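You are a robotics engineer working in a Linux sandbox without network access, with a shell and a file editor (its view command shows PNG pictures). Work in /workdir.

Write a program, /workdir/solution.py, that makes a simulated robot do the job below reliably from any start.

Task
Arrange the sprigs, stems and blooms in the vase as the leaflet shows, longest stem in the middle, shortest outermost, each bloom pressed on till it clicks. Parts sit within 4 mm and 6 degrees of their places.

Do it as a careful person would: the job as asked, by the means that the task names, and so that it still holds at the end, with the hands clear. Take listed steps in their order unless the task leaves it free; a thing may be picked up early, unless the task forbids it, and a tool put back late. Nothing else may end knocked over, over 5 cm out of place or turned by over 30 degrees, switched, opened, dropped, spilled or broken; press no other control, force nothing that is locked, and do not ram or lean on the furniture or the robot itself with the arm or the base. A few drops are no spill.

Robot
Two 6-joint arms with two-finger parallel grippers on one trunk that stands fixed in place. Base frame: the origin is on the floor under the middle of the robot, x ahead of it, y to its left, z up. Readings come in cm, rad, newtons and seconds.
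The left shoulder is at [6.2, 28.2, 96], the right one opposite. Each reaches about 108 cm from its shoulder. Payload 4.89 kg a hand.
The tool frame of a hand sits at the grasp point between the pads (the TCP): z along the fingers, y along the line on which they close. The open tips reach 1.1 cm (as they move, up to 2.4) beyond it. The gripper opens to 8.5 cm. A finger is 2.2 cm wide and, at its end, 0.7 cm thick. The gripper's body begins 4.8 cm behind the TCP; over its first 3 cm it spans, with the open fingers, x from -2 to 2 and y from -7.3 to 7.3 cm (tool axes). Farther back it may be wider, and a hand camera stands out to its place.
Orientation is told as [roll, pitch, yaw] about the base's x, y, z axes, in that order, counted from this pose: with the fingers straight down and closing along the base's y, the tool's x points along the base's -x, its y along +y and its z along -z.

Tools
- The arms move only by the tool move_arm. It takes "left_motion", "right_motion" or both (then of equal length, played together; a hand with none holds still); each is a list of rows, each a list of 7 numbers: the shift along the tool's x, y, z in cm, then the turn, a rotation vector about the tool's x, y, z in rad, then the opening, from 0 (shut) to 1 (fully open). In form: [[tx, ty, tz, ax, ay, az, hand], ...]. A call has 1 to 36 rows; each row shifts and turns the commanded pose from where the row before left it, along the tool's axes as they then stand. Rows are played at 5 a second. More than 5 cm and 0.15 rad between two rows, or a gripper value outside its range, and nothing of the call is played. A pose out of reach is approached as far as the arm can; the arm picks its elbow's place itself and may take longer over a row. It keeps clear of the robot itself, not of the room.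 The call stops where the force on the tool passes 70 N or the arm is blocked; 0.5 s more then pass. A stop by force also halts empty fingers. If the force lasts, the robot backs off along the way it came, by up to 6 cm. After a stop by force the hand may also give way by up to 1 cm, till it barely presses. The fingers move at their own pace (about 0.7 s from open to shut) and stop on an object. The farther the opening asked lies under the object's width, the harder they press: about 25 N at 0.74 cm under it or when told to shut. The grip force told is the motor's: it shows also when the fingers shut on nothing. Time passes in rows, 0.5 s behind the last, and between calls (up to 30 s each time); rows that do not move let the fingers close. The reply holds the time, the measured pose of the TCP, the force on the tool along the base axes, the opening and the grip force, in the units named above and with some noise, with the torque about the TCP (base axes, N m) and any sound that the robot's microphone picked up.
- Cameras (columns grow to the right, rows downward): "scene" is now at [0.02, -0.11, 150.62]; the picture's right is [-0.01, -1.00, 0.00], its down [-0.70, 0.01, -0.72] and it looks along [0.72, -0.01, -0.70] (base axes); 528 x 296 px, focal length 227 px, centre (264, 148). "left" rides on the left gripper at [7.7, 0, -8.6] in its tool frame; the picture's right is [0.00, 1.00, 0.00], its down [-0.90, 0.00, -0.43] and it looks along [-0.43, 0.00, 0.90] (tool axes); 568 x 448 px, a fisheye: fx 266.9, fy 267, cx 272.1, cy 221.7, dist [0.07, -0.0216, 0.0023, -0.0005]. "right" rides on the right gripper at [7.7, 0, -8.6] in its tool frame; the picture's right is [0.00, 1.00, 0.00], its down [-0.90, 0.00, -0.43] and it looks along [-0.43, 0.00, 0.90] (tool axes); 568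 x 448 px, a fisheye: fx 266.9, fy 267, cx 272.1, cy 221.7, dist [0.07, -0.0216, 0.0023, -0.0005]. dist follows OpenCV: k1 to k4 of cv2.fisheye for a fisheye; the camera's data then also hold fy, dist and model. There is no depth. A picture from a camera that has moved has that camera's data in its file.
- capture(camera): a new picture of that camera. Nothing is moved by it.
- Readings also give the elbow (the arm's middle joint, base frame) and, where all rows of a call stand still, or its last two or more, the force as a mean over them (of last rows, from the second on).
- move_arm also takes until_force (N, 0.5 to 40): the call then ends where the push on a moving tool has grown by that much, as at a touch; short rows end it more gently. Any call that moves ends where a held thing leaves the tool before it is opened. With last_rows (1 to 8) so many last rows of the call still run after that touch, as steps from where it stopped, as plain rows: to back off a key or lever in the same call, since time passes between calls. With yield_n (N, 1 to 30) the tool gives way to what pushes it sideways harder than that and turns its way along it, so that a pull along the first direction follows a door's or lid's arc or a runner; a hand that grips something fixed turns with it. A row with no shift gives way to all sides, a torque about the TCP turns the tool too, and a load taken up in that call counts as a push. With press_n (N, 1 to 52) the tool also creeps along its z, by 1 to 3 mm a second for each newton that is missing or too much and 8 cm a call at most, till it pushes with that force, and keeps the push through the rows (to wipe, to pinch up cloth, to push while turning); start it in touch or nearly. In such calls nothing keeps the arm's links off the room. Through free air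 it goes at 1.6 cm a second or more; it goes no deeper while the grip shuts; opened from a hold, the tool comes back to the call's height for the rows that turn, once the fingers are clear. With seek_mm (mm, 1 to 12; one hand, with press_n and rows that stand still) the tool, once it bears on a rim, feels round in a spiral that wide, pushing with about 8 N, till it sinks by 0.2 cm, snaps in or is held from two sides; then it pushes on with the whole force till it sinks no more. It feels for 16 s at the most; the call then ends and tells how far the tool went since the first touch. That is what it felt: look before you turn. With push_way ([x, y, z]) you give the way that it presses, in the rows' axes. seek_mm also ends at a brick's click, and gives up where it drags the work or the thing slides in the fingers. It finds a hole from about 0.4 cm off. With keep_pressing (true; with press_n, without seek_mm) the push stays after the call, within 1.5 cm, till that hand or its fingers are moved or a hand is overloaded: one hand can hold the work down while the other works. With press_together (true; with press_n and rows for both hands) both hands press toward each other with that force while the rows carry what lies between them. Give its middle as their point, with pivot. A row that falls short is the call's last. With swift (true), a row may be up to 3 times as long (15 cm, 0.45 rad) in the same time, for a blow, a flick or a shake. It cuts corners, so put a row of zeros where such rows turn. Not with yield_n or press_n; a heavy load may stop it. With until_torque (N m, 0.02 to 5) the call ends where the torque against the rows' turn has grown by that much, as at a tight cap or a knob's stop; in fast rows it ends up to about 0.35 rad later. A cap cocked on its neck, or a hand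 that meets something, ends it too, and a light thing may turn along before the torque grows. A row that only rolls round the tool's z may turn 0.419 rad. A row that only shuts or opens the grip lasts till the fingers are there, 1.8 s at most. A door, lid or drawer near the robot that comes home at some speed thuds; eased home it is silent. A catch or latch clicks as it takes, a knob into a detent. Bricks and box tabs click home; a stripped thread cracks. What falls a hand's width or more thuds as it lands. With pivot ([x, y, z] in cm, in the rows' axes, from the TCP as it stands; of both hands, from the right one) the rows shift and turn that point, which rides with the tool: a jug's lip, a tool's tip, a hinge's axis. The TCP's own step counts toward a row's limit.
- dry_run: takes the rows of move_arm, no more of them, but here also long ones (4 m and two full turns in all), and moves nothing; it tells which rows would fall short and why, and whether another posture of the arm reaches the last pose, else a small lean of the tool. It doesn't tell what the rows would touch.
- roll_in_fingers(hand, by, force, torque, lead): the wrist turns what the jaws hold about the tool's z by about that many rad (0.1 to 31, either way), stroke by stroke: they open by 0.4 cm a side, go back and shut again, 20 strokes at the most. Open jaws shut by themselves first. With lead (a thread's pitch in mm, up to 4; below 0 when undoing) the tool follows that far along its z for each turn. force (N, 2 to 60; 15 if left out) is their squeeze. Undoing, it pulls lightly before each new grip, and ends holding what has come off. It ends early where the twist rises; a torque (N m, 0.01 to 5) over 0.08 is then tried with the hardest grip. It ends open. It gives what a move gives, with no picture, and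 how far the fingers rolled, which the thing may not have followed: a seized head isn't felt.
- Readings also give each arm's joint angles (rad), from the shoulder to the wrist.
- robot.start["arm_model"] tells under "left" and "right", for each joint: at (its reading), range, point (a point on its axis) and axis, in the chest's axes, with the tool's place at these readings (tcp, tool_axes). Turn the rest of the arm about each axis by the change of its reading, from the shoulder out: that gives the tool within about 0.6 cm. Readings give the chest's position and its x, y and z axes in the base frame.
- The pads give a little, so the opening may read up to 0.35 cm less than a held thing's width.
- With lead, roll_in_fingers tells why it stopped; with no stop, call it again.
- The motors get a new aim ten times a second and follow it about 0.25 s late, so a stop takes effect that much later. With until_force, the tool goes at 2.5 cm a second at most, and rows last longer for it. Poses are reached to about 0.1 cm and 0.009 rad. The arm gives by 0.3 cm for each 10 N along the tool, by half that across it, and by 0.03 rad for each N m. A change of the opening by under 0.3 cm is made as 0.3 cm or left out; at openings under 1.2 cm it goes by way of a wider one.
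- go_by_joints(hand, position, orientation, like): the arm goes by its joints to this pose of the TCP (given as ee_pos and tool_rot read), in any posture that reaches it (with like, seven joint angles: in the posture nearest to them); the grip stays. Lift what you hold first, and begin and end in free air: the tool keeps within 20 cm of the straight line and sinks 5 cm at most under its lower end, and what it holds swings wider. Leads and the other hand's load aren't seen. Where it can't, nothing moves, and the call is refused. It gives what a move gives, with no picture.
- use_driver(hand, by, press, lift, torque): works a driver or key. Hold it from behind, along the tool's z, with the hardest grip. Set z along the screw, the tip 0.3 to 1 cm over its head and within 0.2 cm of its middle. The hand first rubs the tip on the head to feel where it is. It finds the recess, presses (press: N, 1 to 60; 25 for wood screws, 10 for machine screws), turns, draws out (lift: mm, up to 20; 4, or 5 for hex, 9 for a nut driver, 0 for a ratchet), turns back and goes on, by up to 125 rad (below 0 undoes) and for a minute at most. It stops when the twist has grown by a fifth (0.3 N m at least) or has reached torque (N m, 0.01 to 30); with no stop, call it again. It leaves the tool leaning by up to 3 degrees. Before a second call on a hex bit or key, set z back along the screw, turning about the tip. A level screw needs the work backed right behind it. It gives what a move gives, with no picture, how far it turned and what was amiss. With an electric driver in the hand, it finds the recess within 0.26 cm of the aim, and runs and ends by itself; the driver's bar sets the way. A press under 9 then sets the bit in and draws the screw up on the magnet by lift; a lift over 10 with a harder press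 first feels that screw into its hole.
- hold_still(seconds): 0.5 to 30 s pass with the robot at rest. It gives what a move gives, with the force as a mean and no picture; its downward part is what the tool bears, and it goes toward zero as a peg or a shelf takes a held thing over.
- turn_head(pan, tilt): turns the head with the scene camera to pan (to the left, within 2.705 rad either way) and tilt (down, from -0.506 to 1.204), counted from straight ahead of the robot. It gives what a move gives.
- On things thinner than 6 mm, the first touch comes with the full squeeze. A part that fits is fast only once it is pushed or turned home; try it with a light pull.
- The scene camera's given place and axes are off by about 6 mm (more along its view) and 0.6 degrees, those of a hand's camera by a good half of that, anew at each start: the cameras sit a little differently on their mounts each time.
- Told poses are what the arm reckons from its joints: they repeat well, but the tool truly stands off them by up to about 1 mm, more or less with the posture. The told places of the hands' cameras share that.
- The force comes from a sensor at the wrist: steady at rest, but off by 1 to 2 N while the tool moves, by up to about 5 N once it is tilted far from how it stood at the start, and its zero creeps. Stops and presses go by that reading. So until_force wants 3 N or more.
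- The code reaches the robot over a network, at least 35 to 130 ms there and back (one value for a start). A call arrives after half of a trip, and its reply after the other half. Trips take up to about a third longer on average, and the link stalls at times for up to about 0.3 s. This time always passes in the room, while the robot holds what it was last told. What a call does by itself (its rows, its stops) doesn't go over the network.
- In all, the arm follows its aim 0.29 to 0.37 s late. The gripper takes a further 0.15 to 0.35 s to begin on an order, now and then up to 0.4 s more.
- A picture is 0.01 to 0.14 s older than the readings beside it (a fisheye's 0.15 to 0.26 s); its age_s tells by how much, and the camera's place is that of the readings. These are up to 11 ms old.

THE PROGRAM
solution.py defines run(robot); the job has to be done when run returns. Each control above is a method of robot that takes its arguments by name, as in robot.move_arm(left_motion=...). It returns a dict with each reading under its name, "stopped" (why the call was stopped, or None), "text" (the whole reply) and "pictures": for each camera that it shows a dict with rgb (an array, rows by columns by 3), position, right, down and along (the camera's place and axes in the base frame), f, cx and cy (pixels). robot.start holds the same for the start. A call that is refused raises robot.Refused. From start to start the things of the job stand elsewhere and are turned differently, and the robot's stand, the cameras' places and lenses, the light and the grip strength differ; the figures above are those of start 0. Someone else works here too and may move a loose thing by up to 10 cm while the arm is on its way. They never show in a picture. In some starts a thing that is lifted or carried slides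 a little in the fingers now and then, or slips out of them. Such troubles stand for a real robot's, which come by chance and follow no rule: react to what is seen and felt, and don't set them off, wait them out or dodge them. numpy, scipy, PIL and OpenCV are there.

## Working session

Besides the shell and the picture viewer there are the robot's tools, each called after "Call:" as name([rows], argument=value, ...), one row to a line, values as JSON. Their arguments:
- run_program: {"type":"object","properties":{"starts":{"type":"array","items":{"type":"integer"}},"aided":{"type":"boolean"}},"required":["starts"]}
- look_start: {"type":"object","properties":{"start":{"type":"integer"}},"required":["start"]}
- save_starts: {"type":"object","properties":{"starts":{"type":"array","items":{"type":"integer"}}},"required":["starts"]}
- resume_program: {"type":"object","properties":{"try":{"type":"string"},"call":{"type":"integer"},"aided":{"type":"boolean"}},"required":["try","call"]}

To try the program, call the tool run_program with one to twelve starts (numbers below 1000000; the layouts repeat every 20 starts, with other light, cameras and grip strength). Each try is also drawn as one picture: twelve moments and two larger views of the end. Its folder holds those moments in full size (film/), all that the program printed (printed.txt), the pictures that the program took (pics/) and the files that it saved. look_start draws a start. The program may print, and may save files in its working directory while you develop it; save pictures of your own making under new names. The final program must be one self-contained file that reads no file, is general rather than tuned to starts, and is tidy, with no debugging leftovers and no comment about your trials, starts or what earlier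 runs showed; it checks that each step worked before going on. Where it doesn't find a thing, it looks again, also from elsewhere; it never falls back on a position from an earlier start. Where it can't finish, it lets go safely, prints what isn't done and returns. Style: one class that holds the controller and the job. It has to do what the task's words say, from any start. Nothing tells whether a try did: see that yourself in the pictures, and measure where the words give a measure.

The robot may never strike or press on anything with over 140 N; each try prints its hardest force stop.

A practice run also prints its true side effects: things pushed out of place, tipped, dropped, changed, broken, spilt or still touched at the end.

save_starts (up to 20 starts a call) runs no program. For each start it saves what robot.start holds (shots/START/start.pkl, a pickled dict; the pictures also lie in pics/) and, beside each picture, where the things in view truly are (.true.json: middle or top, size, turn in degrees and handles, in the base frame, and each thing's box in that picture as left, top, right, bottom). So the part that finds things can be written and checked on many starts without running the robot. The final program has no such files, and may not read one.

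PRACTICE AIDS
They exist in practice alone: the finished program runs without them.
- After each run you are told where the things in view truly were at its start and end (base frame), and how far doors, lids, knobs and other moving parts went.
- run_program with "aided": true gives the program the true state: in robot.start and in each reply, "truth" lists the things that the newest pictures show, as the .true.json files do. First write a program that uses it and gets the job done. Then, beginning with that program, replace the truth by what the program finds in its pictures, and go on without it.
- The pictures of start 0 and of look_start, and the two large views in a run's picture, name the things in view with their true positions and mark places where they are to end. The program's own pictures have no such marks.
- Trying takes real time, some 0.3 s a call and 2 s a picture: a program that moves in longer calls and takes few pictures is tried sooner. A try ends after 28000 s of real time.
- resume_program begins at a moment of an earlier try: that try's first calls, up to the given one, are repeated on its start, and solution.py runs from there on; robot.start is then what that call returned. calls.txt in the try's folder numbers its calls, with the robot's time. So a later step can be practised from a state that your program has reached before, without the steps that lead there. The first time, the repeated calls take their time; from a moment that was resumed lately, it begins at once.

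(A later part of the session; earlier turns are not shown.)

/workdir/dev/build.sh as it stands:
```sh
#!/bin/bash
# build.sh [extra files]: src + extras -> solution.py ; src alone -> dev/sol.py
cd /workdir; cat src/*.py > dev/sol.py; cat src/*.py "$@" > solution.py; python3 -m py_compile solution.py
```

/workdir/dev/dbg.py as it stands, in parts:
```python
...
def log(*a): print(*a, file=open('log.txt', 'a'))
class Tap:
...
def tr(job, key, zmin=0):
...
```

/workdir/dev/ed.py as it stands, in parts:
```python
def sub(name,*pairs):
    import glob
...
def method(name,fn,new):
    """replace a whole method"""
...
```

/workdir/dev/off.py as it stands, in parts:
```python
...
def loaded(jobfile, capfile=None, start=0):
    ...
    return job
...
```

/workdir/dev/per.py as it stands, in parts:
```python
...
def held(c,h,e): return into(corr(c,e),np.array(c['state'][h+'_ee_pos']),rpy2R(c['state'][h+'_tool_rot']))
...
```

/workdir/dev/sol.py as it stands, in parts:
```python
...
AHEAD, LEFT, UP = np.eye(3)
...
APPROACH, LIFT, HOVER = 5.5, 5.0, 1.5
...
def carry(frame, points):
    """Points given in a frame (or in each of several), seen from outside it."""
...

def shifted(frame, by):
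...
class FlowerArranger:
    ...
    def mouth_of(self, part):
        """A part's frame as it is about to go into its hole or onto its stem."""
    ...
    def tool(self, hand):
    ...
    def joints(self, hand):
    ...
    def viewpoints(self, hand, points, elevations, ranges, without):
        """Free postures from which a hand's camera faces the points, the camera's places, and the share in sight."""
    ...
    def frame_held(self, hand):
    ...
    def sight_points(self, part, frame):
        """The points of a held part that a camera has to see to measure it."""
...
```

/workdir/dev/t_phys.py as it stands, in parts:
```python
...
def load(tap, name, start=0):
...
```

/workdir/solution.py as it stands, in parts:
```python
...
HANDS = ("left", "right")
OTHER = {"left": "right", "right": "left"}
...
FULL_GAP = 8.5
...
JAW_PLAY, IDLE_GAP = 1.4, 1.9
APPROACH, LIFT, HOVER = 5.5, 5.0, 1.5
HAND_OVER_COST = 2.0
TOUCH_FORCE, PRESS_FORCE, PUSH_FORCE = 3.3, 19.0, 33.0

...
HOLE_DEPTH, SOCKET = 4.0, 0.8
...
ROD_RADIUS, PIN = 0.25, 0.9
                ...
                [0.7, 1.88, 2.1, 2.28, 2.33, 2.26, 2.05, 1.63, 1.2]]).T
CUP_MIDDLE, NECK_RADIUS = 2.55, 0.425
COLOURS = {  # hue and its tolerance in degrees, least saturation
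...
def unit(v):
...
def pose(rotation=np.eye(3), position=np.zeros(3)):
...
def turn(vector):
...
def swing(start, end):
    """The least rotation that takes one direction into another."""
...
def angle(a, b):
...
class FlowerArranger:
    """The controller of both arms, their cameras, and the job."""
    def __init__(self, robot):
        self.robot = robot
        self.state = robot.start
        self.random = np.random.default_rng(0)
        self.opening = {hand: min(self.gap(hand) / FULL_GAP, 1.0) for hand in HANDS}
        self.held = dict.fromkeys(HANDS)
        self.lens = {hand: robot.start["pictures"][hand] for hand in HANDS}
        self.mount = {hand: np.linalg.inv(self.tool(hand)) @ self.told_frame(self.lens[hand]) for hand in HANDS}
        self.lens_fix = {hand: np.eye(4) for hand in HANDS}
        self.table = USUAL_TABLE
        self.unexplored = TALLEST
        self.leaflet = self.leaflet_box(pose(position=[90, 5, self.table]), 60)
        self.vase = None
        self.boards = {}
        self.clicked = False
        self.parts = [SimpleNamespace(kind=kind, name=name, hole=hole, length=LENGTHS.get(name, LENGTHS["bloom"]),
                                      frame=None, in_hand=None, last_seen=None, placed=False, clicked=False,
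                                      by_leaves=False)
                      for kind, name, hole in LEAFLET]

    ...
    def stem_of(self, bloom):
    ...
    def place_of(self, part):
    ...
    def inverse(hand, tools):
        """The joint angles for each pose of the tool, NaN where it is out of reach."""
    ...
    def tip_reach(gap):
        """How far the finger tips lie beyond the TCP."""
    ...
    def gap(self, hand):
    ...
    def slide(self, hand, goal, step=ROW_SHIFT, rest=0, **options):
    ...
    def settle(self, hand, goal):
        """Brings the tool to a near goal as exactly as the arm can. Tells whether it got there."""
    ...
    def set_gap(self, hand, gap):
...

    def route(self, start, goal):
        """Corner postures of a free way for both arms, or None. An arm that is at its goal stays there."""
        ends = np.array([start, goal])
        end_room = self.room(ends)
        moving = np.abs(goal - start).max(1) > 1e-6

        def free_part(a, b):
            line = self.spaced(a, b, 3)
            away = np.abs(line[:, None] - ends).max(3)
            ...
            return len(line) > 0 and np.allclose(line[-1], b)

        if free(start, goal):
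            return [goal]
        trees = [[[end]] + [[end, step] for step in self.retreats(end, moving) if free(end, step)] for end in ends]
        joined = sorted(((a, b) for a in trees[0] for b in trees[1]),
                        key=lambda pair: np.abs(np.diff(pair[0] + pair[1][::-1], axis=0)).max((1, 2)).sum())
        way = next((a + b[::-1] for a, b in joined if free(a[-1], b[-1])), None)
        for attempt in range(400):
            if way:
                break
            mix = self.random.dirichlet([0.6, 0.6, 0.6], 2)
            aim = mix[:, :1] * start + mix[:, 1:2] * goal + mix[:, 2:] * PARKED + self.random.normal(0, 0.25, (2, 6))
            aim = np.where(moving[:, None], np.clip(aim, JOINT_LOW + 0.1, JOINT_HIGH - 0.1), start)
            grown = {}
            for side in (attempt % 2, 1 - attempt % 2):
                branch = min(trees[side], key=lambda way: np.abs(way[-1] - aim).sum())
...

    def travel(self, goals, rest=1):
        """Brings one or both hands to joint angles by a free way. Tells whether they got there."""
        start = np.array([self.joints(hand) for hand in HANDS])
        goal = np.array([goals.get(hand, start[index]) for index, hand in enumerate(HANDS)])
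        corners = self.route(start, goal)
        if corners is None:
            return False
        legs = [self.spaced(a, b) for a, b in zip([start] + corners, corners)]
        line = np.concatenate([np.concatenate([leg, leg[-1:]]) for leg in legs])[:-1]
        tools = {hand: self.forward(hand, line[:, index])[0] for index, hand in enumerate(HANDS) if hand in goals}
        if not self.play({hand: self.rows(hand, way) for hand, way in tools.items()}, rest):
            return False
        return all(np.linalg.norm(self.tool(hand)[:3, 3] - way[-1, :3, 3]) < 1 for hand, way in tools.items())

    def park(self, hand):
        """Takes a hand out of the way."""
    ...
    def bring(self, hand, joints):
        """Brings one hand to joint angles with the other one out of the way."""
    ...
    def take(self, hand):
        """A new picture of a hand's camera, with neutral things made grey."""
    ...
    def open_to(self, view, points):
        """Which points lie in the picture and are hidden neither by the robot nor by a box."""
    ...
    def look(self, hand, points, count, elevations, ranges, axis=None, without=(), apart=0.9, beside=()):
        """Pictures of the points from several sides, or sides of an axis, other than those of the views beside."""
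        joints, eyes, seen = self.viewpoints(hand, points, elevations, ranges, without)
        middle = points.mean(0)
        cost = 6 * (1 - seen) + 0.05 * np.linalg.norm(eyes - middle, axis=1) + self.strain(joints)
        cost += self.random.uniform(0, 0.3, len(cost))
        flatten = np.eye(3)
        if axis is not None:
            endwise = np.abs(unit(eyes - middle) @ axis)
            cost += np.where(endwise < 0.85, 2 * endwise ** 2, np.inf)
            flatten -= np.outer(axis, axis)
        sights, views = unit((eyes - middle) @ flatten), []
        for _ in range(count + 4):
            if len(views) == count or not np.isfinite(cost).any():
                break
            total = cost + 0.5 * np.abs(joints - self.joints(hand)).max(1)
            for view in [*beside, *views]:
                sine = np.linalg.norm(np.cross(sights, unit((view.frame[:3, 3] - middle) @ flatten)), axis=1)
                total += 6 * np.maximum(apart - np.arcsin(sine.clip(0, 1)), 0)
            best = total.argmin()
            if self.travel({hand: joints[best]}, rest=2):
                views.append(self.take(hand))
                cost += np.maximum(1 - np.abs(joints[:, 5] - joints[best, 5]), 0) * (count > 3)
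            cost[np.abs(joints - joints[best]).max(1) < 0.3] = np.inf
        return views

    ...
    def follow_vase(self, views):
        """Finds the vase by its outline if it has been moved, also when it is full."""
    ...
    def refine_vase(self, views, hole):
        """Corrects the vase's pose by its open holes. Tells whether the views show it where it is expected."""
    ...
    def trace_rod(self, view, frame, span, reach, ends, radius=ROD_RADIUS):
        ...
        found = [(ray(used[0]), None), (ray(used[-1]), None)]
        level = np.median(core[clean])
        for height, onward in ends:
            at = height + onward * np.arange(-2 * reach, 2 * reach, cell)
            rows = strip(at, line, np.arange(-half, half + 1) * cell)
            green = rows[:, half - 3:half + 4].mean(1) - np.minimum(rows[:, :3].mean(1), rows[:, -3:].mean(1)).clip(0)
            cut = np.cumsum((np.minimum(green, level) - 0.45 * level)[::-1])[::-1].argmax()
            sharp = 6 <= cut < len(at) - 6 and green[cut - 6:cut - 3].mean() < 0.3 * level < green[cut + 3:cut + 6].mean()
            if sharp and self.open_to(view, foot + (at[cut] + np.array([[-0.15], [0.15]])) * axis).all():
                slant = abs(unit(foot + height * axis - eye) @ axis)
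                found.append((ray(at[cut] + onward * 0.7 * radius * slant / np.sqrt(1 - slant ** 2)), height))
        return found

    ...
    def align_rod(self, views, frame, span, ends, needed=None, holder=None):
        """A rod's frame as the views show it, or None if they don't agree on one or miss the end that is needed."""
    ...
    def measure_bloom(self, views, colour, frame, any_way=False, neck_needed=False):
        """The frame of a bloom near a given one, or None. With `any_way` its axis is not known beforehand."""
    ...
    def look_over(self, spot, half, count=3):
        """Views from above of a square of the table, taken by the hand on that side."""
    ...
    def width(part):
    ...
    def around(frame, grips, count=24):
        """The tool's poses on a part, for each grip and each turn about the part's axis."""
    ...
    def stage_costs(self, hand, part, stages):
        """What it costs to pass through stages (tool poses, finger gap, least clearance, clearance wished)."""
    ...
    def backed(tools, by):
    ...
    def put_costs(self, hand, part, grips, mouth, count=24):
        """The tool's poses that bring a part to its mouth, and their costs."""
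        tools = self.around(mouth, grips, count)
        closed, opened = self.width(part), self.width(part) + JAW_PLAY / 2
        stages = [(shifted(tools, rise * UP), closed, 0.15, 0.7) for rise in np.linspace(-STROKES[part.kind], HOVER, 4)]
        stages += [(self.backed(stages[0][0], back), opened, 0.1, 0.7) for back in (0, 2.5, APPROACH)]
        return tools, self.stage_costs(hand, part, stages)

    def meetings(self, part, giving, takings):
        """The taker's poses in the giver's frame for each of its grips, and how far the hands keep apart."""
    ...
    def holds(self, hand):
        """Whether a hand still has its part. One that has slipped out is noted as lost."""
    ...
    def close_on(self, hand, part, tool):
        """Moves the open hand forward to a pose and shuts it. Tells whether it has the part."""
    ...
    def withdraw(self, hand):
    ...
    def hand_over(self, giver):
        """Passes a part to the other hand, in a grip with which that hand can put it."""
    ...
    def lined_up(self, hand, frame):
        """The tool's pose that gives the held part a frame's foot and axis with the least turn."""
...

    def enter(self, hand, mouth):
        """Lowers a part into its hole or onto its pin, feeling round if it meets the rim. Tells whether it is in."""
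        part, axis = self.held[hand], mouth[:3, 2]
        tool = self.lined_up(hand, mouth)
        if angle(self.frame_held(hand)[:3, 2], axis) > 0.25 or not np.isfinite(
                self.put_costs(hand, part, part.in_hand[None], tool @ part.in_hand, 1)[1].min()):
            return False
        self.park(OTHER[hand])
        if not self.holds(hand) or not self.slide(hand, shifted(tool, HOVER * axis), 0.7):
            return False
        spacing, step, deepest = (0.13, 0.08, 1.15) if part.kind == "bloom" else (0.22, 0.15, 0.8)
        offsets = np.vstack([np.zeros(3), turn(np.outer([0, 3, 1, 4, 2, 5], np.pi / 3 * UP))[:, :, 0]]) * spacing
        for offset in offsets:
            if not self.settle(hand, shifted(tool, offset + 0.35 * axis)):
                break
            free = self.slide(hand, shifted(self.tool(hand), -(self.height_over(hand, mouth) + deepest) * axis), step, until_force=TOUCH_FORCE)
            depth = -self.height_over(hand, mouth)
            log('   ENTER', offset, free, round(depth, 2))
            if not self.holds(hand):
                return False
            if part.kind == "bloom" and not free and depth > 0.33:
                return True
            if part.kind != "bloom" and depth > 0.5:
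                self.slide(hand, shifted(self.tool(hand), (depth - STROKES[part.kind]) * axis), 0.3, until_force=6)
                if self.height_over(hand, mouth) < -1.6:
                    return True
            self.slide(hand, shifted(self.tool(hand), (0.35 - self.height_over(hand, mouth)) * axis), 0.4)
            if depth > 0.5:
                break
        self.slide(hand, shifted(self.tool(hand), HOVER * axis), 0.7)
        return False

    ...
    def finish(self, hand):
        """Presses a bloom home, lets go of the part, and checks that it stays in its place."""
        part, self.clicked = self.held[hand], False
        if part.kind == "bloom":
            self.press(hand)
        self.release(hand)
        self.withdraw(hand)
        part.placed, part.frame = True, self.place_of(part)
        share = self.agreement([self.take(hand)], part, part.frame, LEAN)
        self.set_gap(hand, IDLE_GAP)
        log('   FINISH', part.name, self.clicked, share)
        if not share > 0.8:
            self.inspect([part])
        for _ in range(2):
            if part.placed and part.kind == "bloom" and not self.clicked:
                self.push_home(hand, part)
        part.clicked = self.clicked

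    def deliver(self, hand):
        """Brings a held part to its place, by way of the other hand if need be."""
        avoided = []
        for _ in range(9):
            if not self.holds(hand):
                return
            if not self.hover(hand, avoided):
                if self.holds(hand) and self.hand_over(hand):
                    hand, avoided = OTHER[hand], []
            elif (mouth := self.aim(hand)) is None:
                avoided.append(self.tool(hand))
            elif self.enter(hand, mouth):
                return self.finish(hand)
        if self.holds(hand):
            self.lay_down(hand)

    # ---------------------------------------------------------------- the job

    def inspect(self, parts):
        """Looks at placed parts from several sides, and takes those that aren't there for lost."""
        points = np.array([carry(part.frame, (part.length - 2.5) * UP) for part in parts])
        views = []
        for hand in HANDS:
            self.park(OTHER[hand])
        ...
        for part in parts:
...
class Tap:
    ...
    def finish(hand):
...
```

View /workdir/runs/017_start20/film.png

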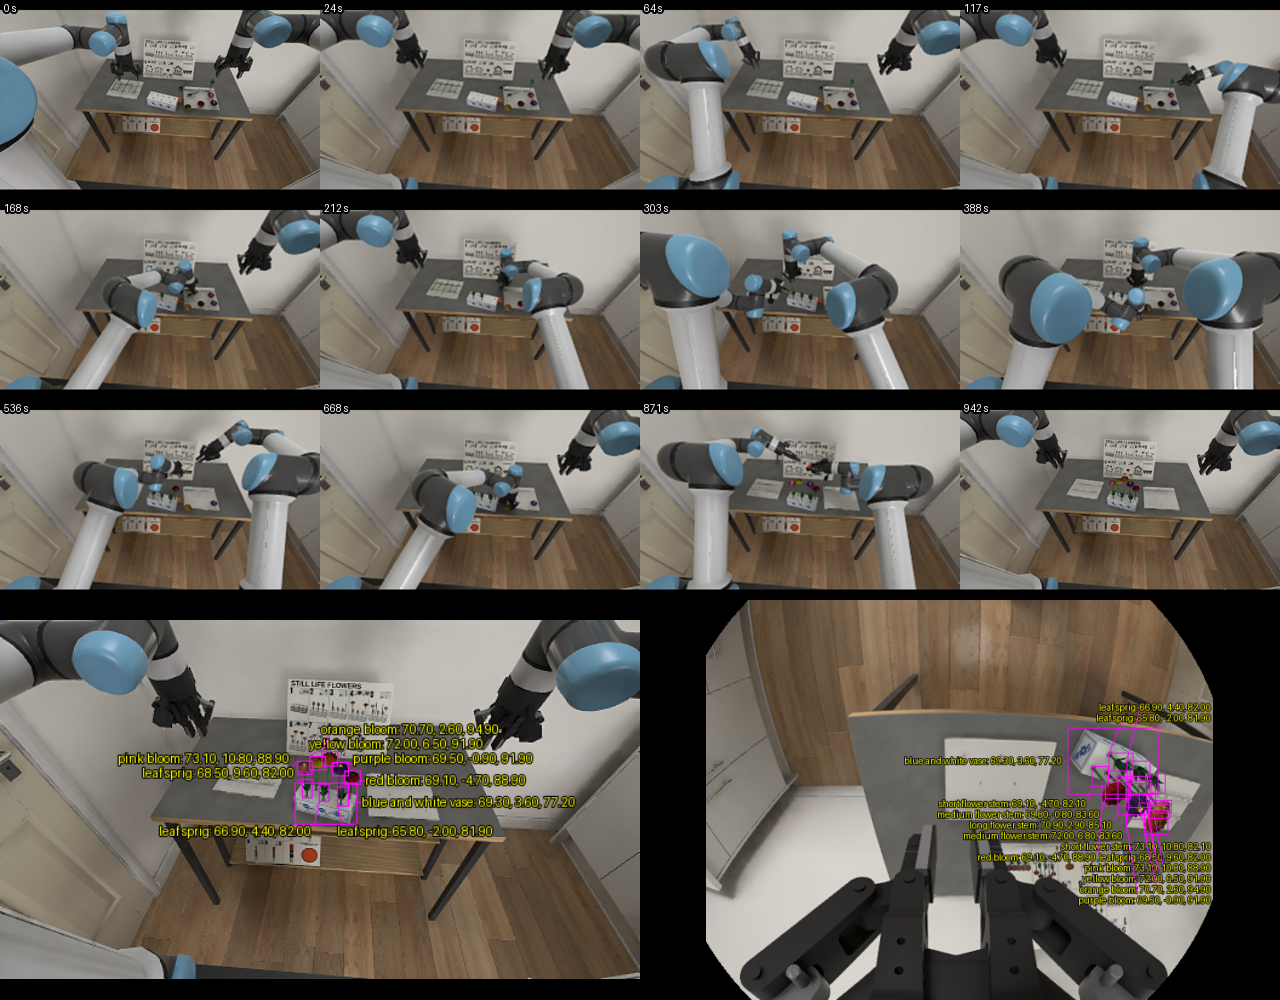

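```bash
cd /workdir && grep -E "=====|FAIL|not det" /tmp/mock_all.txt | cut -c1-170; cat dev/ed.py; cat dev/mock.py; sed -n 1,46p dev/off.py
```

```text
===== 016_start21 vase [85.67  9.66] -39
sprig   False cpu 1 sim 17 {'route': 2, 'lay_down': 1, 'lay_down_FAIL': 1}
short not detected
short not detected
medium not detected
medium not detected
long not detected
===== 016_start22 vase [81.32  8.72] 54
sprig   True cpu 7 sim 70 {'route': 15, 'meeting_place': 1, 'hand_over': 1, 'route_FAIL': 1, 'aim': 2, 'aim_FAIL': 1, 'enter': 1}
long    True cpu 10 sim 82 {'route': 16, 'meeting_place': 2, 'hand_over': 2, 'route_FAIL': 1, 'aim': 1, 'enter': 1}
===== 016_start23 vase [85.3  10.58] 39
sprig   True cpu 5 sim 65 {'route': 13, 'meeting_place': 1, 'hand_over': 1, 'aim': 2, 'aim_FAIL': 1, 'enter': 1}
sprig   False cpu 2 sim 25 {'route': 3, 'lay_down': 1, 'lay_down_FAIL': 1}
===== 015_start25 vase [74.33  1.02] -165
sprig   True cpu 43 sim 32 {'route': 8, 'route_FAIL': 3, 'hand_over': 1, 'hand_over_FAIL': 1, 'aim': 1, 'enter': 1}
short   True cpu 106 sim 62 {'route': 12, 'meeting_place': 1, 'hand_over': 1, 'route_FAIL': 1, 'aim': 1, 'enter': 1}
medium  True cpu 20 sim 60 {'route': 11, 'meeting_place': 1, 'hand_over': 1, 'route_FAIL': 1, 'aim': 1, 'enter': 1}
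yellow  True cpu 20 sim 44 {'route': 8, 'route_FAIL': 2, 'aim': 1, 'enter': 1}
===== 016_start26 vase [81.24  3.16] 9
sprig   False cpu 5 sim 22 {'route': 3, 'lay_down': 1, 'lay_down_FAIL': 1}
===== 016_start27 vase [78.64  7.08] 137
medium  True cpu 108 sim 85 {'route': 31, 'route_FAIL': 12, 'aim': 6, 'aim_FAIL': 5, 'enter': 1}
yellow  True cpu 13 sim 51 {'route': 7, 'route_FAIL': 1, 'aim': 1, 'enter': 1}
===== 016_start29 vase [77.67  4.17] -105
sprig   False cpu 5 sim 19 {'route': 3, 'lay_down': 1, 'lay_down_FAIL': 1}
short not detected
medium not detected
long not detected
===== 016_start30 vase [72.3  13.96] -154
sprig   True cpu 145 sim 48 {'route': 32, 'route_FAIL': 22, 'aim': 4, 'aim_FAIL': 3, 'enter': 1}
short   True cpu 22 sim 74 {'route': 12, 'route_FAIL': 1, 'meeting_place': 1, 'hand_over': 1, 'aim': 1, 'enter': 1}
medium  True cpu 38 sim 48 {'route': 12, 'route_FAIL': 4, 'aim': 3, 'aim_FAIL': 2, 'enter': 1}
medium not detected
===== 016_start33 vase [72.91  5.13] 171
short   True cpu 25 sim 64 {'route': 13, 'meeting_place': 1, 'hand_over': 1, 'route_FAIL': 2, 'aim': 1, 'enter': 1}
short not detected
medium  True cpu 22 sim 65 {'route': 12, 'meeting_place': 1, 'hand_over': 1, 'route_FAIL': 1, 'aim': 1, 'enter': 1}
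medium not detected
===== 016_start35 vase [84.05  6.94] 71
short not detected
short not detected
medium not detected
medium not detected
purple  True cpu 10 sim 43 {'route': 6, 'route_FAIL': 1, 'aim': 1, 'enter': 1}
long not detected
===== 016_start36 vase [83.31  8.86] 75
purple  True cpu 13 sim 43 {'route': 6, 'route_FAIL': 1, 'aim': 1, 'enter': 1}
===== 016_start37 vase [83.24 11.52] -41
sprig   False cpu 8 sim 40 {'route': 5, 'lay_down': 2, 'lay_down_FAIL': 2}
sprig not detected
short not detected
medium not detected
long not detected
===== 016_start39 vase [80.16 10.74] 147
sprig   True cpu 10 sim 33 {'route': 7, 'route_FAIL': 1, 'aim': 1, 'enter': 1}
def sub(name,*pairs):
    import glob
    p=glob.glob(f'/workdir/src/{name}*')[0]; s=open(p).read()
    for a,b in zip(pairs[::2],pairs[1::2]):
        assert s.count(a)==1,(name,s.count(a),a)
        s=s.replace(a,b)
    open(p,'w').write(s)
def method(name,fn,new):
    """replace a whole method"""
    import glob,re
    p=glob.glob(f'/workdir/src/{name}*')[0]; s=open(p).read()
    m=re.search(r'(    @staticmethod\n)?    def '+fn+r'\(.*?\n\n(?=    (def |@|# ---))|(    @staticmethod\n)?    def '+fn+r'\(.*\Z',s,re.S); assert m,fn
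    s=s[:m.start()]+(new.strip('\n')+'\n\n' if new.strip() else '')+s[m.end():]
    open(p,'w').write(s)
# kinematic stand-in for the robot: no physics, no pictures
import pickle, numpy as np, json, sys
from scipy.spatial.transform import Rotation
def truth_of(s):
    T={}
    for c in ['scene','left','right']:
        for t in json.load(open(f'/workdir/shots/{s%20}/pics/000_{c}.true.json'))['things']: T[(t['name'],tuple(t['centre']))]=t
    return list(T.values())
class Mock:
    Refused=RuntimeError
    def __init__(s, n, cls):
        s.start=pickle.load(open(f'/workdir/shots/{n%20}/start.pkl','rb')); s.start['truth']=truth_of(n); s.cls=cls
        s.state={k:v for k,v in s.start.items() if k not in('pictures','truth')}; s.rows=0
    def move_arm(s, **kw):
        st=dict(s.state); n=0
        for h in ('left','right'):
            if h+'_motion' not in kw: continue
            R=Rotation.from_euler('xyz',st[h+'_tool_rot']).as_matrix()*[-1,1,-1]; p=np.array(st[h+'_ee_pos'],float)
            rows=kw[h+'_motion']; assert 1<=len(rows)<=36; n=len(rows)
            for r in rows:
                assert np.linalg.norm(r[:3])<=5 and np.linalg.norm(r[3:6])<=.15,r
                p=p+R@r[:3]; R=R@Rotation.from_rotvec(r[3:6]).as_matrix()
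            T=np.eye(4);T[:3,:3]=R;T[:3,3]=p
            q=s.cls.inverse(h,T)[0]
            if not np.isfinite(q[0]): print('MOCK: unreachable',h,p); q=np.delete(st[h+'_joint angles'],2)
            st[h+'_ee_pos']=p.tolist(); st[h+'_tool_rot']=Rotation.from_matrix(R*[-1,1,-1]).as_euler('xyz').tolist()
            st[h+'_joint angles']=np.insert(q,2,0).tolist(); st[h+'_finger_gap']=max(rows[-1][6]*8.5,0.5)
        st['time']=round(st['time']+n/5+.6,1); st['stopped']=None; st['text']=''; s.state=st
        return st
    def capture(s, camera): return dict(pictures={camera:s.start['pictures'][camera]})
import sys,pickle,glob,json,time,os
sys.path.insert(0,'/workdir/dev')
os.system('cat /workdir/src/*.py > /workdir/dev/sol.py')
from sol import *
import sol; sol.log=lambda *a: None
np.set_printoptions(precision=2,suppress=True,linewidth=200)
def job_for(s):
    return FlowerArranger(SimpleNamespace(start=pickle.load(open(f'/workdir/shots/{s%20}/start.pkl','rb')),Refused=RuntimeError))
def view_of(job,f,fix=True):
    c=pickle.load(open(f,'rb'))
    job.state=c['state']
    if 'picture' in c:
        if fix and c['fix']: job.lens_fix=c['fix']
        v=job.make_view(c['hand'],c['picture'])
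    else: v=job.make_view(c['hand'],c)
    v.state=c['state']; v.truth=c.get('truth'); v.vase=c.get('vase'); v.file=f
    return v
def loaded(jobfile, capfile=None, start=0):
    job=FlowerArranger.__new__(FlowerArranger); job.__dict__.update(pickle.load(open(jobfile,'rb')))
    if 'lens' not in job.__dict__: job.lens=pickle.load(open(f'/workdir/shots/{start}/start.pkl','rb'))['pictures']
    if 'leaflet' not in job.__dict__: job.leaflet=job.leaflet_box(pose(position=[130,5,74]),60)
    if capfile: job.state=pickle.load(open(capfile,'rb'))['state']
    return job
def dataset(d):
    import re
    d='/workdir/runs/'+d; job=loaded(d+'/job.pkl'); job.truth=pickle.load(open(d+'/truth.pkl','rb')); groups={}; key='calib'
    import mock
    for t in mock.truth_of(int(d.split('start')[-1])):
        if not any(u['name']==t['name'] and np.linalg.norm(np.subtract(u['centre'],t['centre']))<1 for u in job.truth): job.truth.append(t)
    for l in open(d+'/log.txt'):
        w=l.split()
        if w[0]=='SURVEY': key='survey'
        elif w[0]=='LEAFLET': key='leaflet'
        elif w[0]=='CLOSE': key=(w[1]+' '+w[2],tuple(json.loads(l[l.index('['):l.index(']')+1])))
        elif w[1]=='capture':
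            v=view_of(job,f'{d}/c{int(w[0]):03d}.pkl',fix=False); groups.setdefault(key,[]).append(v)
    return job,groups
SETS=sorted(os.path.basename(d) for d in glob.glob('/workdir/runs/01[56]_*'))
def grid(ims,cols,out='/tmp/a.png'):
    ims=[np.clip(i,0,255).astype(np.uint8) for i in ims]
    while len(ims)%cols: ims.append(0*ims[0])
    cv2.imwrite(out,np.vstack([np.hstack(ims[i:i+cols]) for i in range(0,len(ims),cols)])[...,::-1])
def true_frame(t):
    c=np.array(t['centre'],float); R=turn(np.radians(t['yaw'])*UP); n=t['name']
    L=LENGTHS['sprig' if 'sprig' in n else 'bloom' if 'bloom' in n else n.split()[0]]
    return c,L,t['tilt']
```

```bash
cd /workdir && grep -nE "STEP|PLAN|HOVER|AIM|FINISH|hand-over|found sprig" runs/018_start21/log.txt | sed 's/  */ /g' | cut -c1-150 | tail -28; ls runs/018_start21/job*
```

```text
317:HOVER left 9.791517007193143
322:HOVER left 12.790411011029946
327:HOVER left 15.792011011029945
332:HOVER left 18.791717007193142
337:HOVER left 21.790411011029946
342:HOVER left 24.790507532274752
363: found sprig [80.4 25.74 74.37] [0.06 1. 0.07] (array([80.42, 25.67, 74.29]), array([0.06, 0.99, 0.11]), np.float64(1.0))
364:PLAN sprig [80.42 25.67 74.29] [0.06 0.99 0.11] 2.40971259779872 left [80.76 31.7 76.82] [-0.02 -0.4 -0.92]
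370:HOVER left 0.9296110026135087
374:HOVER left 3.787394580257569
379:HOVER left 6.78798084844084
384:HOVER left 9.787303806056057
389:HOVER left 12.787303806056057
394:HOVER left 15.78798084844084
399:HOVER left 18.788180848440838
404:HOVER left 21.788503806056056
409:HOVER left 24.78728084844084
430: found sprig [95.57 13.76 74.34] [-0.59 0.8 0.08] (array([95.62, 13.72, 74.26]), array([-0.59, 0.8 , 0.1 ]), np.float64(1.0))
431:PLAN sprig [95.62 13.72 74.26] [-0.59 0.8 0.1 ] 2.582025649337031 left [92.05 18.6 76.77] [ 0.24 -0.33 -0.91]
437:HOVER left 0.92053744513049
441:HOVER left 3.786348481178096
446:HOVER left 6.7879101644826
451:HOVER left 9.786021200530206
456:HOVER left 12.786348481178095
461:HOVER left 15.7854101644826
466:HOVER left 18.786248481178095
471:HOVER left 21.7875101644826
476:HOVER left 24.7854101644826
runs/018_start21/job043.pkl
runs/018_start21/job062.pkl
runs/018_start21/job082.pkl
```

```bash
cd /workdir && sed -n 364,384p runs/018_start21/log.txt | sed "s/array//g; s/np.float64//g; s/_motion//g; s/'//g; s/  */ /g" | cut -c1-170
cat > /tmp/v1.py <<'E'
import sys; sys.path.insert(0,'/workdir/dev')
from off import *
import re
L=open('/workdir/runs/018_start21/log.txt').read().split('\n')
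n=[int(l.split()[0]) for l in L[370:380] if 'capture' in l][0]
job=loaded('/workdir/runs/018_start21/job082.pkl',f'/workdir/runs/018_start21/c{n:03d}.pkl')
p=job.parts[2]; p.frame=None
job.held['left']=p; p.in_hand=np.linalg.inv(job.tool('left'))@shifted(job.mouth_of(p),HOVER*UP)
print(job.tool('left'), job.mouth_of(p)[:3,3], job.leaflet[0][:3,3], job.joints('left'))
mouth=job.mouth_of(p)
pts=np.vstack([carry(mouth, 0.6 * np.array([AHEAD, -AHEAD, LEFT, -LEFT])), job.sight_points(p, job.frame_held('left'))])
for el,ra in(((20,32,45),(12,16,21)),((20,32,45,60),(12,16,21,27))):
    j,e,s=job.viewpoints('right',pts,el,ra,[None])
    d=e-pts.mean(0); az=np.degrees(np.arctan2(d[:,1],d[:,0])).round()
    print(len(j),{a:int((az==a).sum()) for a in np.unique(az)})
E
python3 /tmp/v1.py
```

```text
PLAN sprig [80.42 25.67 74.29] [0.06 0.99 0.11] 2.40971259779872 left [80.76 31.7 76.82] [-0.02 -0.4 -0.92]
245 move t 598.9 {left: 10} | l [80.88, 34.0, 81.82] [0.005, -0.415, -1.625] F[0.1, -0.6, 0.0] gap 1.88 0.0 
246 capture left
247 move t 602.0 {left: 6, until_force: 7} | l [80.74, 31.69, 76.78] [-0.005, -0.415, -1.63] F[-0.2, -0.5, 0.6] gap 1.88 0.1 
248 move t 603.3 {left: 1} | l [80.75, 31.69, 76.8] [-0.005, -0.415, -1.63] F[0.2, -0.5, 1.4] gap 0.52 29.9 
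249 move t 605.0 {left: 5} | l [80.7, 31.7, 81.8] [-0.005, -0.415, -1.63] F[0.0, -0.4, -0.7] gap 0.52 29.8 
HOVER left 0.9296110026135087
250 move t 610.0 {left: 20} | l [87.88, 2.66, 88.21] [-0.002, 1.051, -2.253] F[2.0, 0.5, 1.5] gap 0.52 30.0 
251 move t 614.0 {right: 15} | r [95.07, -8.41, 86.49] [0.961, 0.464, -0.251] F[-1.5, 0.4, 0.9] gap 1.96 0.0 
252 capture right
HOVER left 3.787394580257569
253 move t 617.7 {right: 14} | r [56.58, -33.55, 113.46] [-0.019, -0.199, -0.002] F[0.7, -0.7, 0.9] gap 1.96 0.2 
254 move t 619.0 {left: 3} | l [87.84, 2.74, 88.19] [-0.002, 1.051, -2.253] F[1.9, 0.4, 1.4] gap 0.52 29.6 
255 move t 623.1 {right: 15} | r [94.94, -8.32, 86.46] [0.958, 0.462, -0.25] F[-1.5, 0.4, 1.4] gap 1.96 0.0 
256 capture right
HOVER left 6.78798084844084
257 move t 626.8 {right: 14} | r [56.64, -33.65, 113.58] [-0.014, -0.199, 0.0] F[0.6, 0.0, 1.4] gap 1.96 0.1 
258 move t 628.1 {left: 3} | l [87.79, 2.74, 88.24] [0.0, 1.049, -2.253] F[2.1, 0.9, 1.4] gap 0.52 29.7 
259 move t 632.1 {right: 15} | r [94.93, -8.41, 86.38] [0.956, 0.463, -0.25] F[-0.7, 0.3, 1.4] gap 1.96 0.2 
260 capture right
HOVER left 9.787303806056057
[[ 0.31  0.78  0.55 87.88]
 [ 0.39 -0.63  0.67  2.65]
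 [ 0.87 -0.   -0.5  88.21]
 [ 0.    0.    0.    1.  ]] [88.94  4.15 80.49] [125.36  -1.37  84.52] [ 0.53  1.25  0.63  2.13  2.6  -1.87]
1 {np.float64(-90.0): 1}
4 {np.float64(-90.0): 3, np.float64(-75.0): 1}
```

```bash
cd /workdir && cp -r src /tmp/src_018 && cat > /tmp/e1.py <<'E'
import sys; sys.path.insert(0,'/workdir/dev')
from ed import *
sub('00','TOUCH_FORCE, PRESS_FORCE, PUSH_FORCE = 3.3, 19.0, 33.0','TOUCH_FORCE, ROD_FORCE, PRESS_FORCE, PUSH_FORCE = 3.3, 6.0, 19.0, 33.0\nNUDGE_GAP, NUDGE_RUN = 3.4, 1.6',
 'CUP_MIDDLE, NECK_RADIUS = 2.55, 0.425','CUP_MIDDLE, CUP_RADIUS, NECK_RADIUS = 2.55, 2.43, 0.425\nUPRIGHT = 0.33  # how far off its place a bloom may be left')
sub('50','self.open_to(view, foot + (at[cut] + np.array([[-0.15], [0.15]])) * axis).all()','self.open_to(view, foot + np.outer(at[cut] + onward * np.array([-0.55, -0.2, 0.15]), axis)).all()')
sub('20','def route(self, start, goal):','def route(self, start, goal, effort):','for attempt in range(400):','for attempt in range(effort):',
 'def travel(self, goals, rest=1):','def travel(self, goals, rest=1, effort=400):','corners = self.route(start, goal)','corners = self.route(start, goal, effort)')
sub('30','for _ in range(count + 4):','for _ in range(count + 6):',
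'''            if self.travel({hand: joints[best]}, rest=2):
                views.append(self.take(hand))
                cost += np.maximum(1 - np.abs(joints[:, 5] - joints[best, 5]), 0) * (count > 3)
''','''            if self.travel({hand: joints[best]}, rest=2, effort=50):
                views.append(self.take(hand))
                cost += np.maximum(1 - np.abs(joints[:, 5] - joints[best, 5]), 0) * (count > 3)
            else:
                cost += 3 * np.maximum(1 - angle(unit(eyes - middle), unit(eyes[best] - middle)) / 0.8, 0)
''')
sub('70','''        return tools, self.stage_costs(hand, part, stages)

    def meetings''','''        crossing = np.maximum(tools[..., 1, 2] * (1 if hand == "left" else -1), 0)
        return tools, self.stage_costs(hand, part, stages) + 1.5 * crossing

    def meetings''')
method('80','hover','''
    def hover(self, hand, mouth, avoided=()):
        """Brings a held part over a mouth, with the tool turned away from the avoided poses if it can."""
        part = self.held[hand]
        tools, costs = (array[0] for array in self.put_costs(hand, part, part.in_hand[None], mouth, 48))
        joints = self.inverse(hand, shifted(tools, HOVER * UP))
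        costs += 0.1 * np.nan_to_num(np.abs(joints - self.joints(hand)).max(1))
        for tool in avoided:
            costs += 3 * (Rotation.from_matrix(tools[:, :3, :3] @ tool[:3, :3].T).magnitude() < 0.7)
        log('HOVER', hand, costs.min())
        return bool(np.isfinite(costs.min())) and self.bring(hand, joints[costs.argmin()])
''')
method('80','aim','''
    def measure_foot(self, views, hand):
        """Finds exactly how the foot of a held part lies in the hand. Tells whether the views show it."""
        part, expected = self.held[hand], self.frame_held(hand)
        if part.kind == "bloom":
            frame = self.measure_bloom(views, part.name, expected, neck_needed=True)
        else:
            frame = self.align_rod(views, expected, (0.3, 6.0), [(0.0, 1)], 0.0, hand)
        log('AIM', len(views), 'expected', expected[:3, 2:].T.ravel(), 'seen', None if frame is None else frame[:3, 2:].T.ravel())
        if frame is not None:
            part.in_hand = np.linalg.inv(self.tool(hand)) @ frame
        return frame is not None

    def measure_stem(self, views, stem, bare):
        """Finds how a placed stem stands, from its upper part. Tells whether the views show it."""
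        top = stem.length - PIN
        frame = self.align_rod(views, stem.frame, (top - 5.6, top - 0.3), [(top, -1)] * bare, top if bare else None)
        log('   stem', None if frame is None else (frame[:3, 2], carry(frame, stem.length * UP) - carry(self.place_of(stem), stem.length * UP)))
        if frame is not None:
            stem.frame = frame
        return frame is not None

    def aim(self, hand, foot=True, place=True):
        """Measures the foot of a held part, its place, or both in the same views. Tells whether that worked."""
        part, views = self.held[hand], []
        stem = self.stem_of(part) if part.kind == "bloom" else None
        marks = np.outer([-3, -2, -1], UP) if stem else 0.6 * np.array([AHEAD, -AHEAD, LEFT, -LEFT])
        points = np.vstack([carry(self.mouth_of(part), marks)] * place + [self.sight_points(part, self.frame_held(hand))] * foot)
        for _ in range(2):
            views += self.look(OTHER[hand], points, 2, (-8, 5, 18) if stem else (20, 32, 45), (12, 16, 21),
                               axis=UP, without=[stem], apart=1.1, beside=views)
            if not self.holds(hand) or len(views) < 2:
                break
            if (not foot or self.measure_foot(views, hand)) and (
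                    not place or (self.measure_stem(views, stem, True) if stem else self.refine_vase(views, part.hole))):
                return True
        return False

    def aim_apart(self, hand, avoided):
        """Measures a held part in the open, then its place, and brings it back there. Tells whether that worked."""
        log('APART')
        x, y, _ = self.vase[:3, 3]
        aside = pose(position=[min(x, 76), y + (12 if hand == "left" else -12), self.table + 27])
        if not (self.holds(hand) and self.hover(hand, aside) and self.aim(hand, place=False)):
            return False
        if not self.aim(hand, foot=False):
            self.follow_vase(self.look_over(self.vase[:3, 3], 12))
            return False
        return self.hover(hand, self.mouth_of(self.held[hand]), avoided)
''')
sub('80','''    def enter(self, hand, mouth):
        """Lowers a part into its hole or onto its pin, feeling round if it meets the rim. Tells whether it is in."""
        part, axis = self.held[hand], mouth[:3, 2]
        tool = self.lined_up(hand, mouth)
''','''    def enter(self, hand):
        """Lowers a part into its hole or onto its pin, feeling round if it meets the rim. Tells whether it is in."""
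        part = self.held[hand]
        if part.kind == "bloom":
            stem = self.stem_of(part)
            mouth, spacing, step, deepest, force = stem.frame @ pose(position=stem.length * UP), 0.13, 0.08, 1.15, TOUCH_FORCE
        else:
            mouth, spacing, step, deepest, force = self.mouth_of(part), 0.2, 0.15, 0.9, ROD_FORCE
        tool, axis = self.lined_up(hand, mouth), mouth[:3, 2]
''','''        spacing, step, deepest = (0.13, 0.08, 1.15) if part.kind == "bloom" else (0.22, 0.15, 0.8)
''','','step, until_force=TOUCH_FORCE)','step, until_force=force)','0.3, until_force=6)','0.3, until_force=force)',
'''            if not self.hover(hand, avoided):
                if self.holds(hand) and self.hand_over(hand):
                    hand, avoided = OTHER[hand], []
            elif (mouth := self.aim(hand)) is None:
                avoided.append(self.tool(hand))
            elif self.enter(hand, mouth):
                return self.finish(hand)
''','''            if not self.hover(hand, self.mouth_of(self.held[hand]), avoided):
                if self.holds(hand) and self.hand_over(hand):
                    hand, avoided = OTHER[hand], []
                continue
            hovering = self.tool(hand)
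            if not (self.aim(hand) or self.aim_apart(hand, avoided)):
                avoided.append(hovering)
            elif self.enter(hand):
                return self.finish(hand)
''',
'''        part.clicked = self.clicked

''','''        part.clicked = self.clicked
        if part.placed and part.kind == "bloom":
            self.stand_up(part)

''',
'''    # ---------------------------------------------------------------- the job
''','''    # ---------------------------------------------------------------- standing flowers upright

    def lean_of(self, bloom):
        """The level offset of a placed bloom from its place, or None if the cameras can't tell."""
        stem, views = self.stem_of(bloom), []
        points = carry(self.place_of(stem), np.outer(stem.length - np.arange(2, 6.5), UP))
        hands = sorted(HANDS, key=lambda hand: np.linalg.norm(self.tool(hand)[:3, 3] - points[0]))
        for hand in hands:
            self.park(OTHER[hand])
            views += self.look(hand, points, 2, (0, 12, 25), (14, 19), axis=UP, without=[stem], apart=1.1, beside=views)
            if self.measure_stem(views, stem, False):
                middle = (stem.length - SOCKET + bloom.length / 2) * UP
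                return (carry(stem.frame, middle) - carry(self.place_of(stem), middle)) * [1, 1, 0]
        return None

    def plan_nudge(self, bloom, lean):
        """The hand, and its tool's last pose and way, that best push a leaning bloom back between two finger tips."""
        slants = np.radians([-60, -40, -20, -3, 3, 20, 40, 60])
        axes, sides = turn(np.outer(slants, LEFT)) * [-1, 1, -1], np.sign(slants)[:, None]
        corners, ways = self.tip_reach(NUDGE_GAP) * UP - 1.1 * sides * AHEAD, sides * axes[:, :, 0]
        grips = pose(axes, corners + np.sqrt(CUP_RADIUS ** 2 - NUDGE_GAP ** 2 / 4) * ways - 2.4 * axes[:, :, 2])
        tools = self.around(self.place_of(bloom), grips, 36)
        ways = (tools[..., :3, :3] @ ways[:, None, :, None])[..., 0]
        stages = [(shifted(tools, -back * ways), NUDGE_GAP, 0.3, 0.8) for back in (0, NUDGE_RUN)]
        awry = angle(ways, -unit(lean))
        options = [(self.stage_costs(hand, bloom, stages) + 3 * np.minimum(awry, 0.6)
                    + 0.2 * np.abs(self.inverse(hand, tools) - self.joints(hand)).max(1).reshape(awry.shape), hand) for hand in HANDS]
        costs, hand = min(((np.nan_to_num(costs, nan=np.inf, posinf=np.inf), hand) for costs, hand in options), key=lambda option: option[0].min())
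        best = np.unravel_index(costs.argmin(), costs.shape)
        log('NUDGE', hand, costs.min(), 'awry', awry[best], ways[best], tools[best][:3, 2])
        return (hand, tools[best], ways[best]) if np.isfinite(costs.min()) else None

    def tip(self, bloom, lean, toward):
        """Takes hold of a leaning bloom and leaves it leaning toward another side."""
        grips, awkward = self.grips(bloom)
        foot, middle = self.place_of(self.stem_of(bloom))[:3, 3], carry(self.place_of(bloom), bloom.length / 2 * UP)
        tools = self.around(shifted(self.place_of(bloom), lean), grips)
        rotation = swing(unit(middle + lean - foot), unit(middle + 0.55 * toward - foot))
        tipping, opened = pose(rotation, foot - rotation @ foot), self.width(bloom) + JAW_PLAY
        stages = [(self.backed(poses, back), opened, 0.1, 0.7) for poses in (tools, tipping @ tools) for back in (0, APPROACH)]
        costs = np.array([self.stage_costs(hand, bloom, stages) + awkward[:, None] for hand in HANDS])
        index, *best = np.unravel_index(costs.argmin(), costs.shape)
        hand, tool = HANDS[index], tools[tuple(best)]
        log('TIP', hand, costs.min(), tool[:3, 2])
        self.set_gap(hand, opened)
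        if (np.isfinite(costs.min()) and self.bring(hand, self.inverse(hand, self.backed(tool, APPROACH))[0])
                and self.close_on(hand, bloom, tool)):
            self.slide(hand, tipping @ self.tool(hand), 0.2, until_force=5)
            self.set_gap(hand, opened)
            self.withdraw(hand)
        self.set_gap(hand, IDLE_GAP)

    def nudge(self, hand, tool, way):
        """Moves two finger tips slowly along a way to a pose, and back."""
        self.set_gap(hand, NUDGE_GAP)
        start = shifted(tool, -NUDGE_RUN * way)
        if self.bring(hand, self.inverse(hand, start)[0]) and self.settle(hand, shifted(tool, -1.1 * way)):
            self.slide(hand, tool, 0.06, rest=4, until_force=5)
            self.slide(hand, shifted(start, -way), 0.3)
        self.set_gap(hand, IDLE_GAP)

    def stand_up(self, bloom):
        """Nudges a flower that leans in its hole till it stands upright on its foot."""
        for tries_left in range(5, -1, -1):
            lean = self.lean_of(bloom)
            log('LEAN', bloom.name, lean, tr(self, bloom.name), self.place_of(bloom)[:2, 3])
            bloom.upright = lean is not None and np.linalg.norm(lean) < UPRIGHT
            if bloom.upright or not tries_left or lean is None or not (plan := self.plan_nudge(bloom, lean)):
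                break
            hand, tool, way = plan
            if angle(way, -unit(lean)) > 0.6:
                self.tip(bloom, lean, -way)
            self.nudge(hand, tool, way)

    # ---------------------------------------------------------------- the job
''')
sub('10','by_leaves=False)','upright=False, by_leaves=False)')
E
python3 /tmp/e1.py
cat > dev/t4.py <<'E'

def restore(tap, name):
    job = tap.job = FlowerArranger.__new__(FlowerArranger)
    job.__dict__.update(_pk.load(open(name, 'rb'))); job.robot, job.state = tap, tap.start
    for p in job.parts: p.__dict__.setdefault('upright', False)
    for h in HANDS: job.opening[h] = 0.0 if job.state[h + '_grip_force'] > 10 else job.gap(h) / FULL_GAP
    return job
def run(robot):
    t0 = _tm.time(); tap = Tap(robot); job = restore(tap, '/workdir/runs/018_start22/job044.pkl')
    stem, bloom = job.parts[11], job.parts[12]
    job.vase[:2, 3] += np.array([79.82, 9.79]) - job.place_of(stem)[:2, 3]
    stem.placed, stem.frame, bloom.placed, bloom.frame = True, job.place_of(stem), True, job.place_of(bloom)
    hand = 'left'
    def note(*a):
        job.state = tap.hold_still(seconds=.5)
        T = [(t['name'][:5], np.array(t['centre']) - [*job.place_of(bloom)[:2, 3], 0], t['tilt']) for t in job.state['truth'] if t['centre'][2] > 82 and ('bloom' in t['name'] or 'stem' in t['name'])]
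        log('X', *a, *[f'{n} {c} t{t}' for n, c, t in T])
    note('start')
    job.set_gap(hand, 0); note('gripped'); T = job.tool(hand)
    job.slide(hand, shifted(T, 1.5 * UP), .2); note('lifted')
    job.slide(hand, T, .2, until_force=5); job.set_gap(hand, 6.2); job.withdraw(hand); job.set_gap(hand, IDLE_GAP); note('back')
    for k in range(5):
        job.stand_up(bloom); note('stood')
        a = job.random.uniform(0, 6.3)
        job.tip(bloom, np.zeros(3), np.array([np.cos(a), np.sin(a), 0])); note('tipped', np.cos(a), np.sin(a))
    print('real', round(_tm.time() - t0), 'sim', job.state['time'])
E
dev/build.sh dev/dbg.py dev/t4.py; sed -n 88,92p runs/018_start22/calls.txt | cut -c1-150; python3 -m pyflakes solution.py 2>/dev/null | head
```

```text
88 213.3 s hold_still
89 214.5 s move_arm
90 218.0 s hold_still
91 219.3 s move_arm
92 221.2 s move_arm
```

Call:
resume_program(try="018_start22", call=90, aided=true)

```text
start 22: the program ran to its end; ended at 866 s after 283 calls; force stops 0; side effects: none; picture: runs/019_start22/film.png
truly, at the start (base frame, cm): blue and white vase middle [81.2, 8.7, 77.2], turned 54.0 degrees; short flower stem middle [86.3, 36.2, 76.4], turned -101.0 degrees; medium flower stem middle [88.8, 49.4, 76.4], turned -101.0 degrees; long flower stem middle [87.1, 40.6, 76.4], turned -101.0 degrees; medium flower stem middle [85.5, 31.7, 76.4], turned -101.0 degrees; short flower stem middle [88.0, 45.0, 76.4], turned -101.0 degrees; leaf sprig middle [96.5, 5.8, 75.2], turned 128.0 degrees; leaf sprig middle [89.1, -18.2, 80.4], turned -156.0 degrees; leaf sprig middle [88.0, -26.2, 77.2], turned 110.0 degrees; pink bloom middle [80.9, -22.0, 76.8], turned 179.0 degrees; yellow bloom middle [72.9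, -12.3, 76.8], turned 23.0 degrees; orange bloom middle [81.1, -14.0, 76.8], turned 179.0 degrees; purple bloom middle [72.7, -23.8, 76.8], turned 66.0 degrees; red bloom middle [81.7, -6.6, 76.8], turned 166.0 degrees; bloom board middle [81.5, -18.0, 75.5], turned -91.0 degrees; stem board middle [87.1, 40.6, 75.2], turned -101.0 degrees
truly, at the end (base frame, cm): blue and white vase middle [81.2, 8.7, 77.2], turned 54.0 degrees; short flower stem middle [86.3, 36.2, 76.4], turned -101.0 degrees; medium flower stem middle [88.8, 49.4, 76.4], turned -101.0 degrees; long flower stem middle [79.7, 10.1, 85.1], turned 153.0 degrees; medium flower stem middle [85.5, 31.7, 76.4], turned -101.0 degrees; short flower stem middle [88.0, 45.0, 76.4], turned -101.0 degrees; leaf sprig middle [96.5, 5.8, 75.2], turned 128.0 degrees; leaf sprig middle [89.1, -18.2, 80.4], turned -156.0 degrees; leaf sprig middle [88.0, -26.2, 77.2], turned 110.0 degrees; pink bloom middle [80.9, -22.0, 76.8], turned 179.0 degrees; yellow bloom middle [72.9, -12.3, 76.8], turned 23.0 degrees; orange bloom middle [79.6, 10.4, 95.0], turned -172.0 degrees; purple bloom middle [72.7, -23.8, 76.8], turned 66.0 degrees; red bloom middle [81.7, -6.6, 76.8], turned 166.0 degrees; bloom board middle [81.5, -18.0, 75.5], turned -91.0 degrees; stem board middle [87.1, 40.6, 75.2], turned -101.0 degrees
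real 1342 sim 866.4
```

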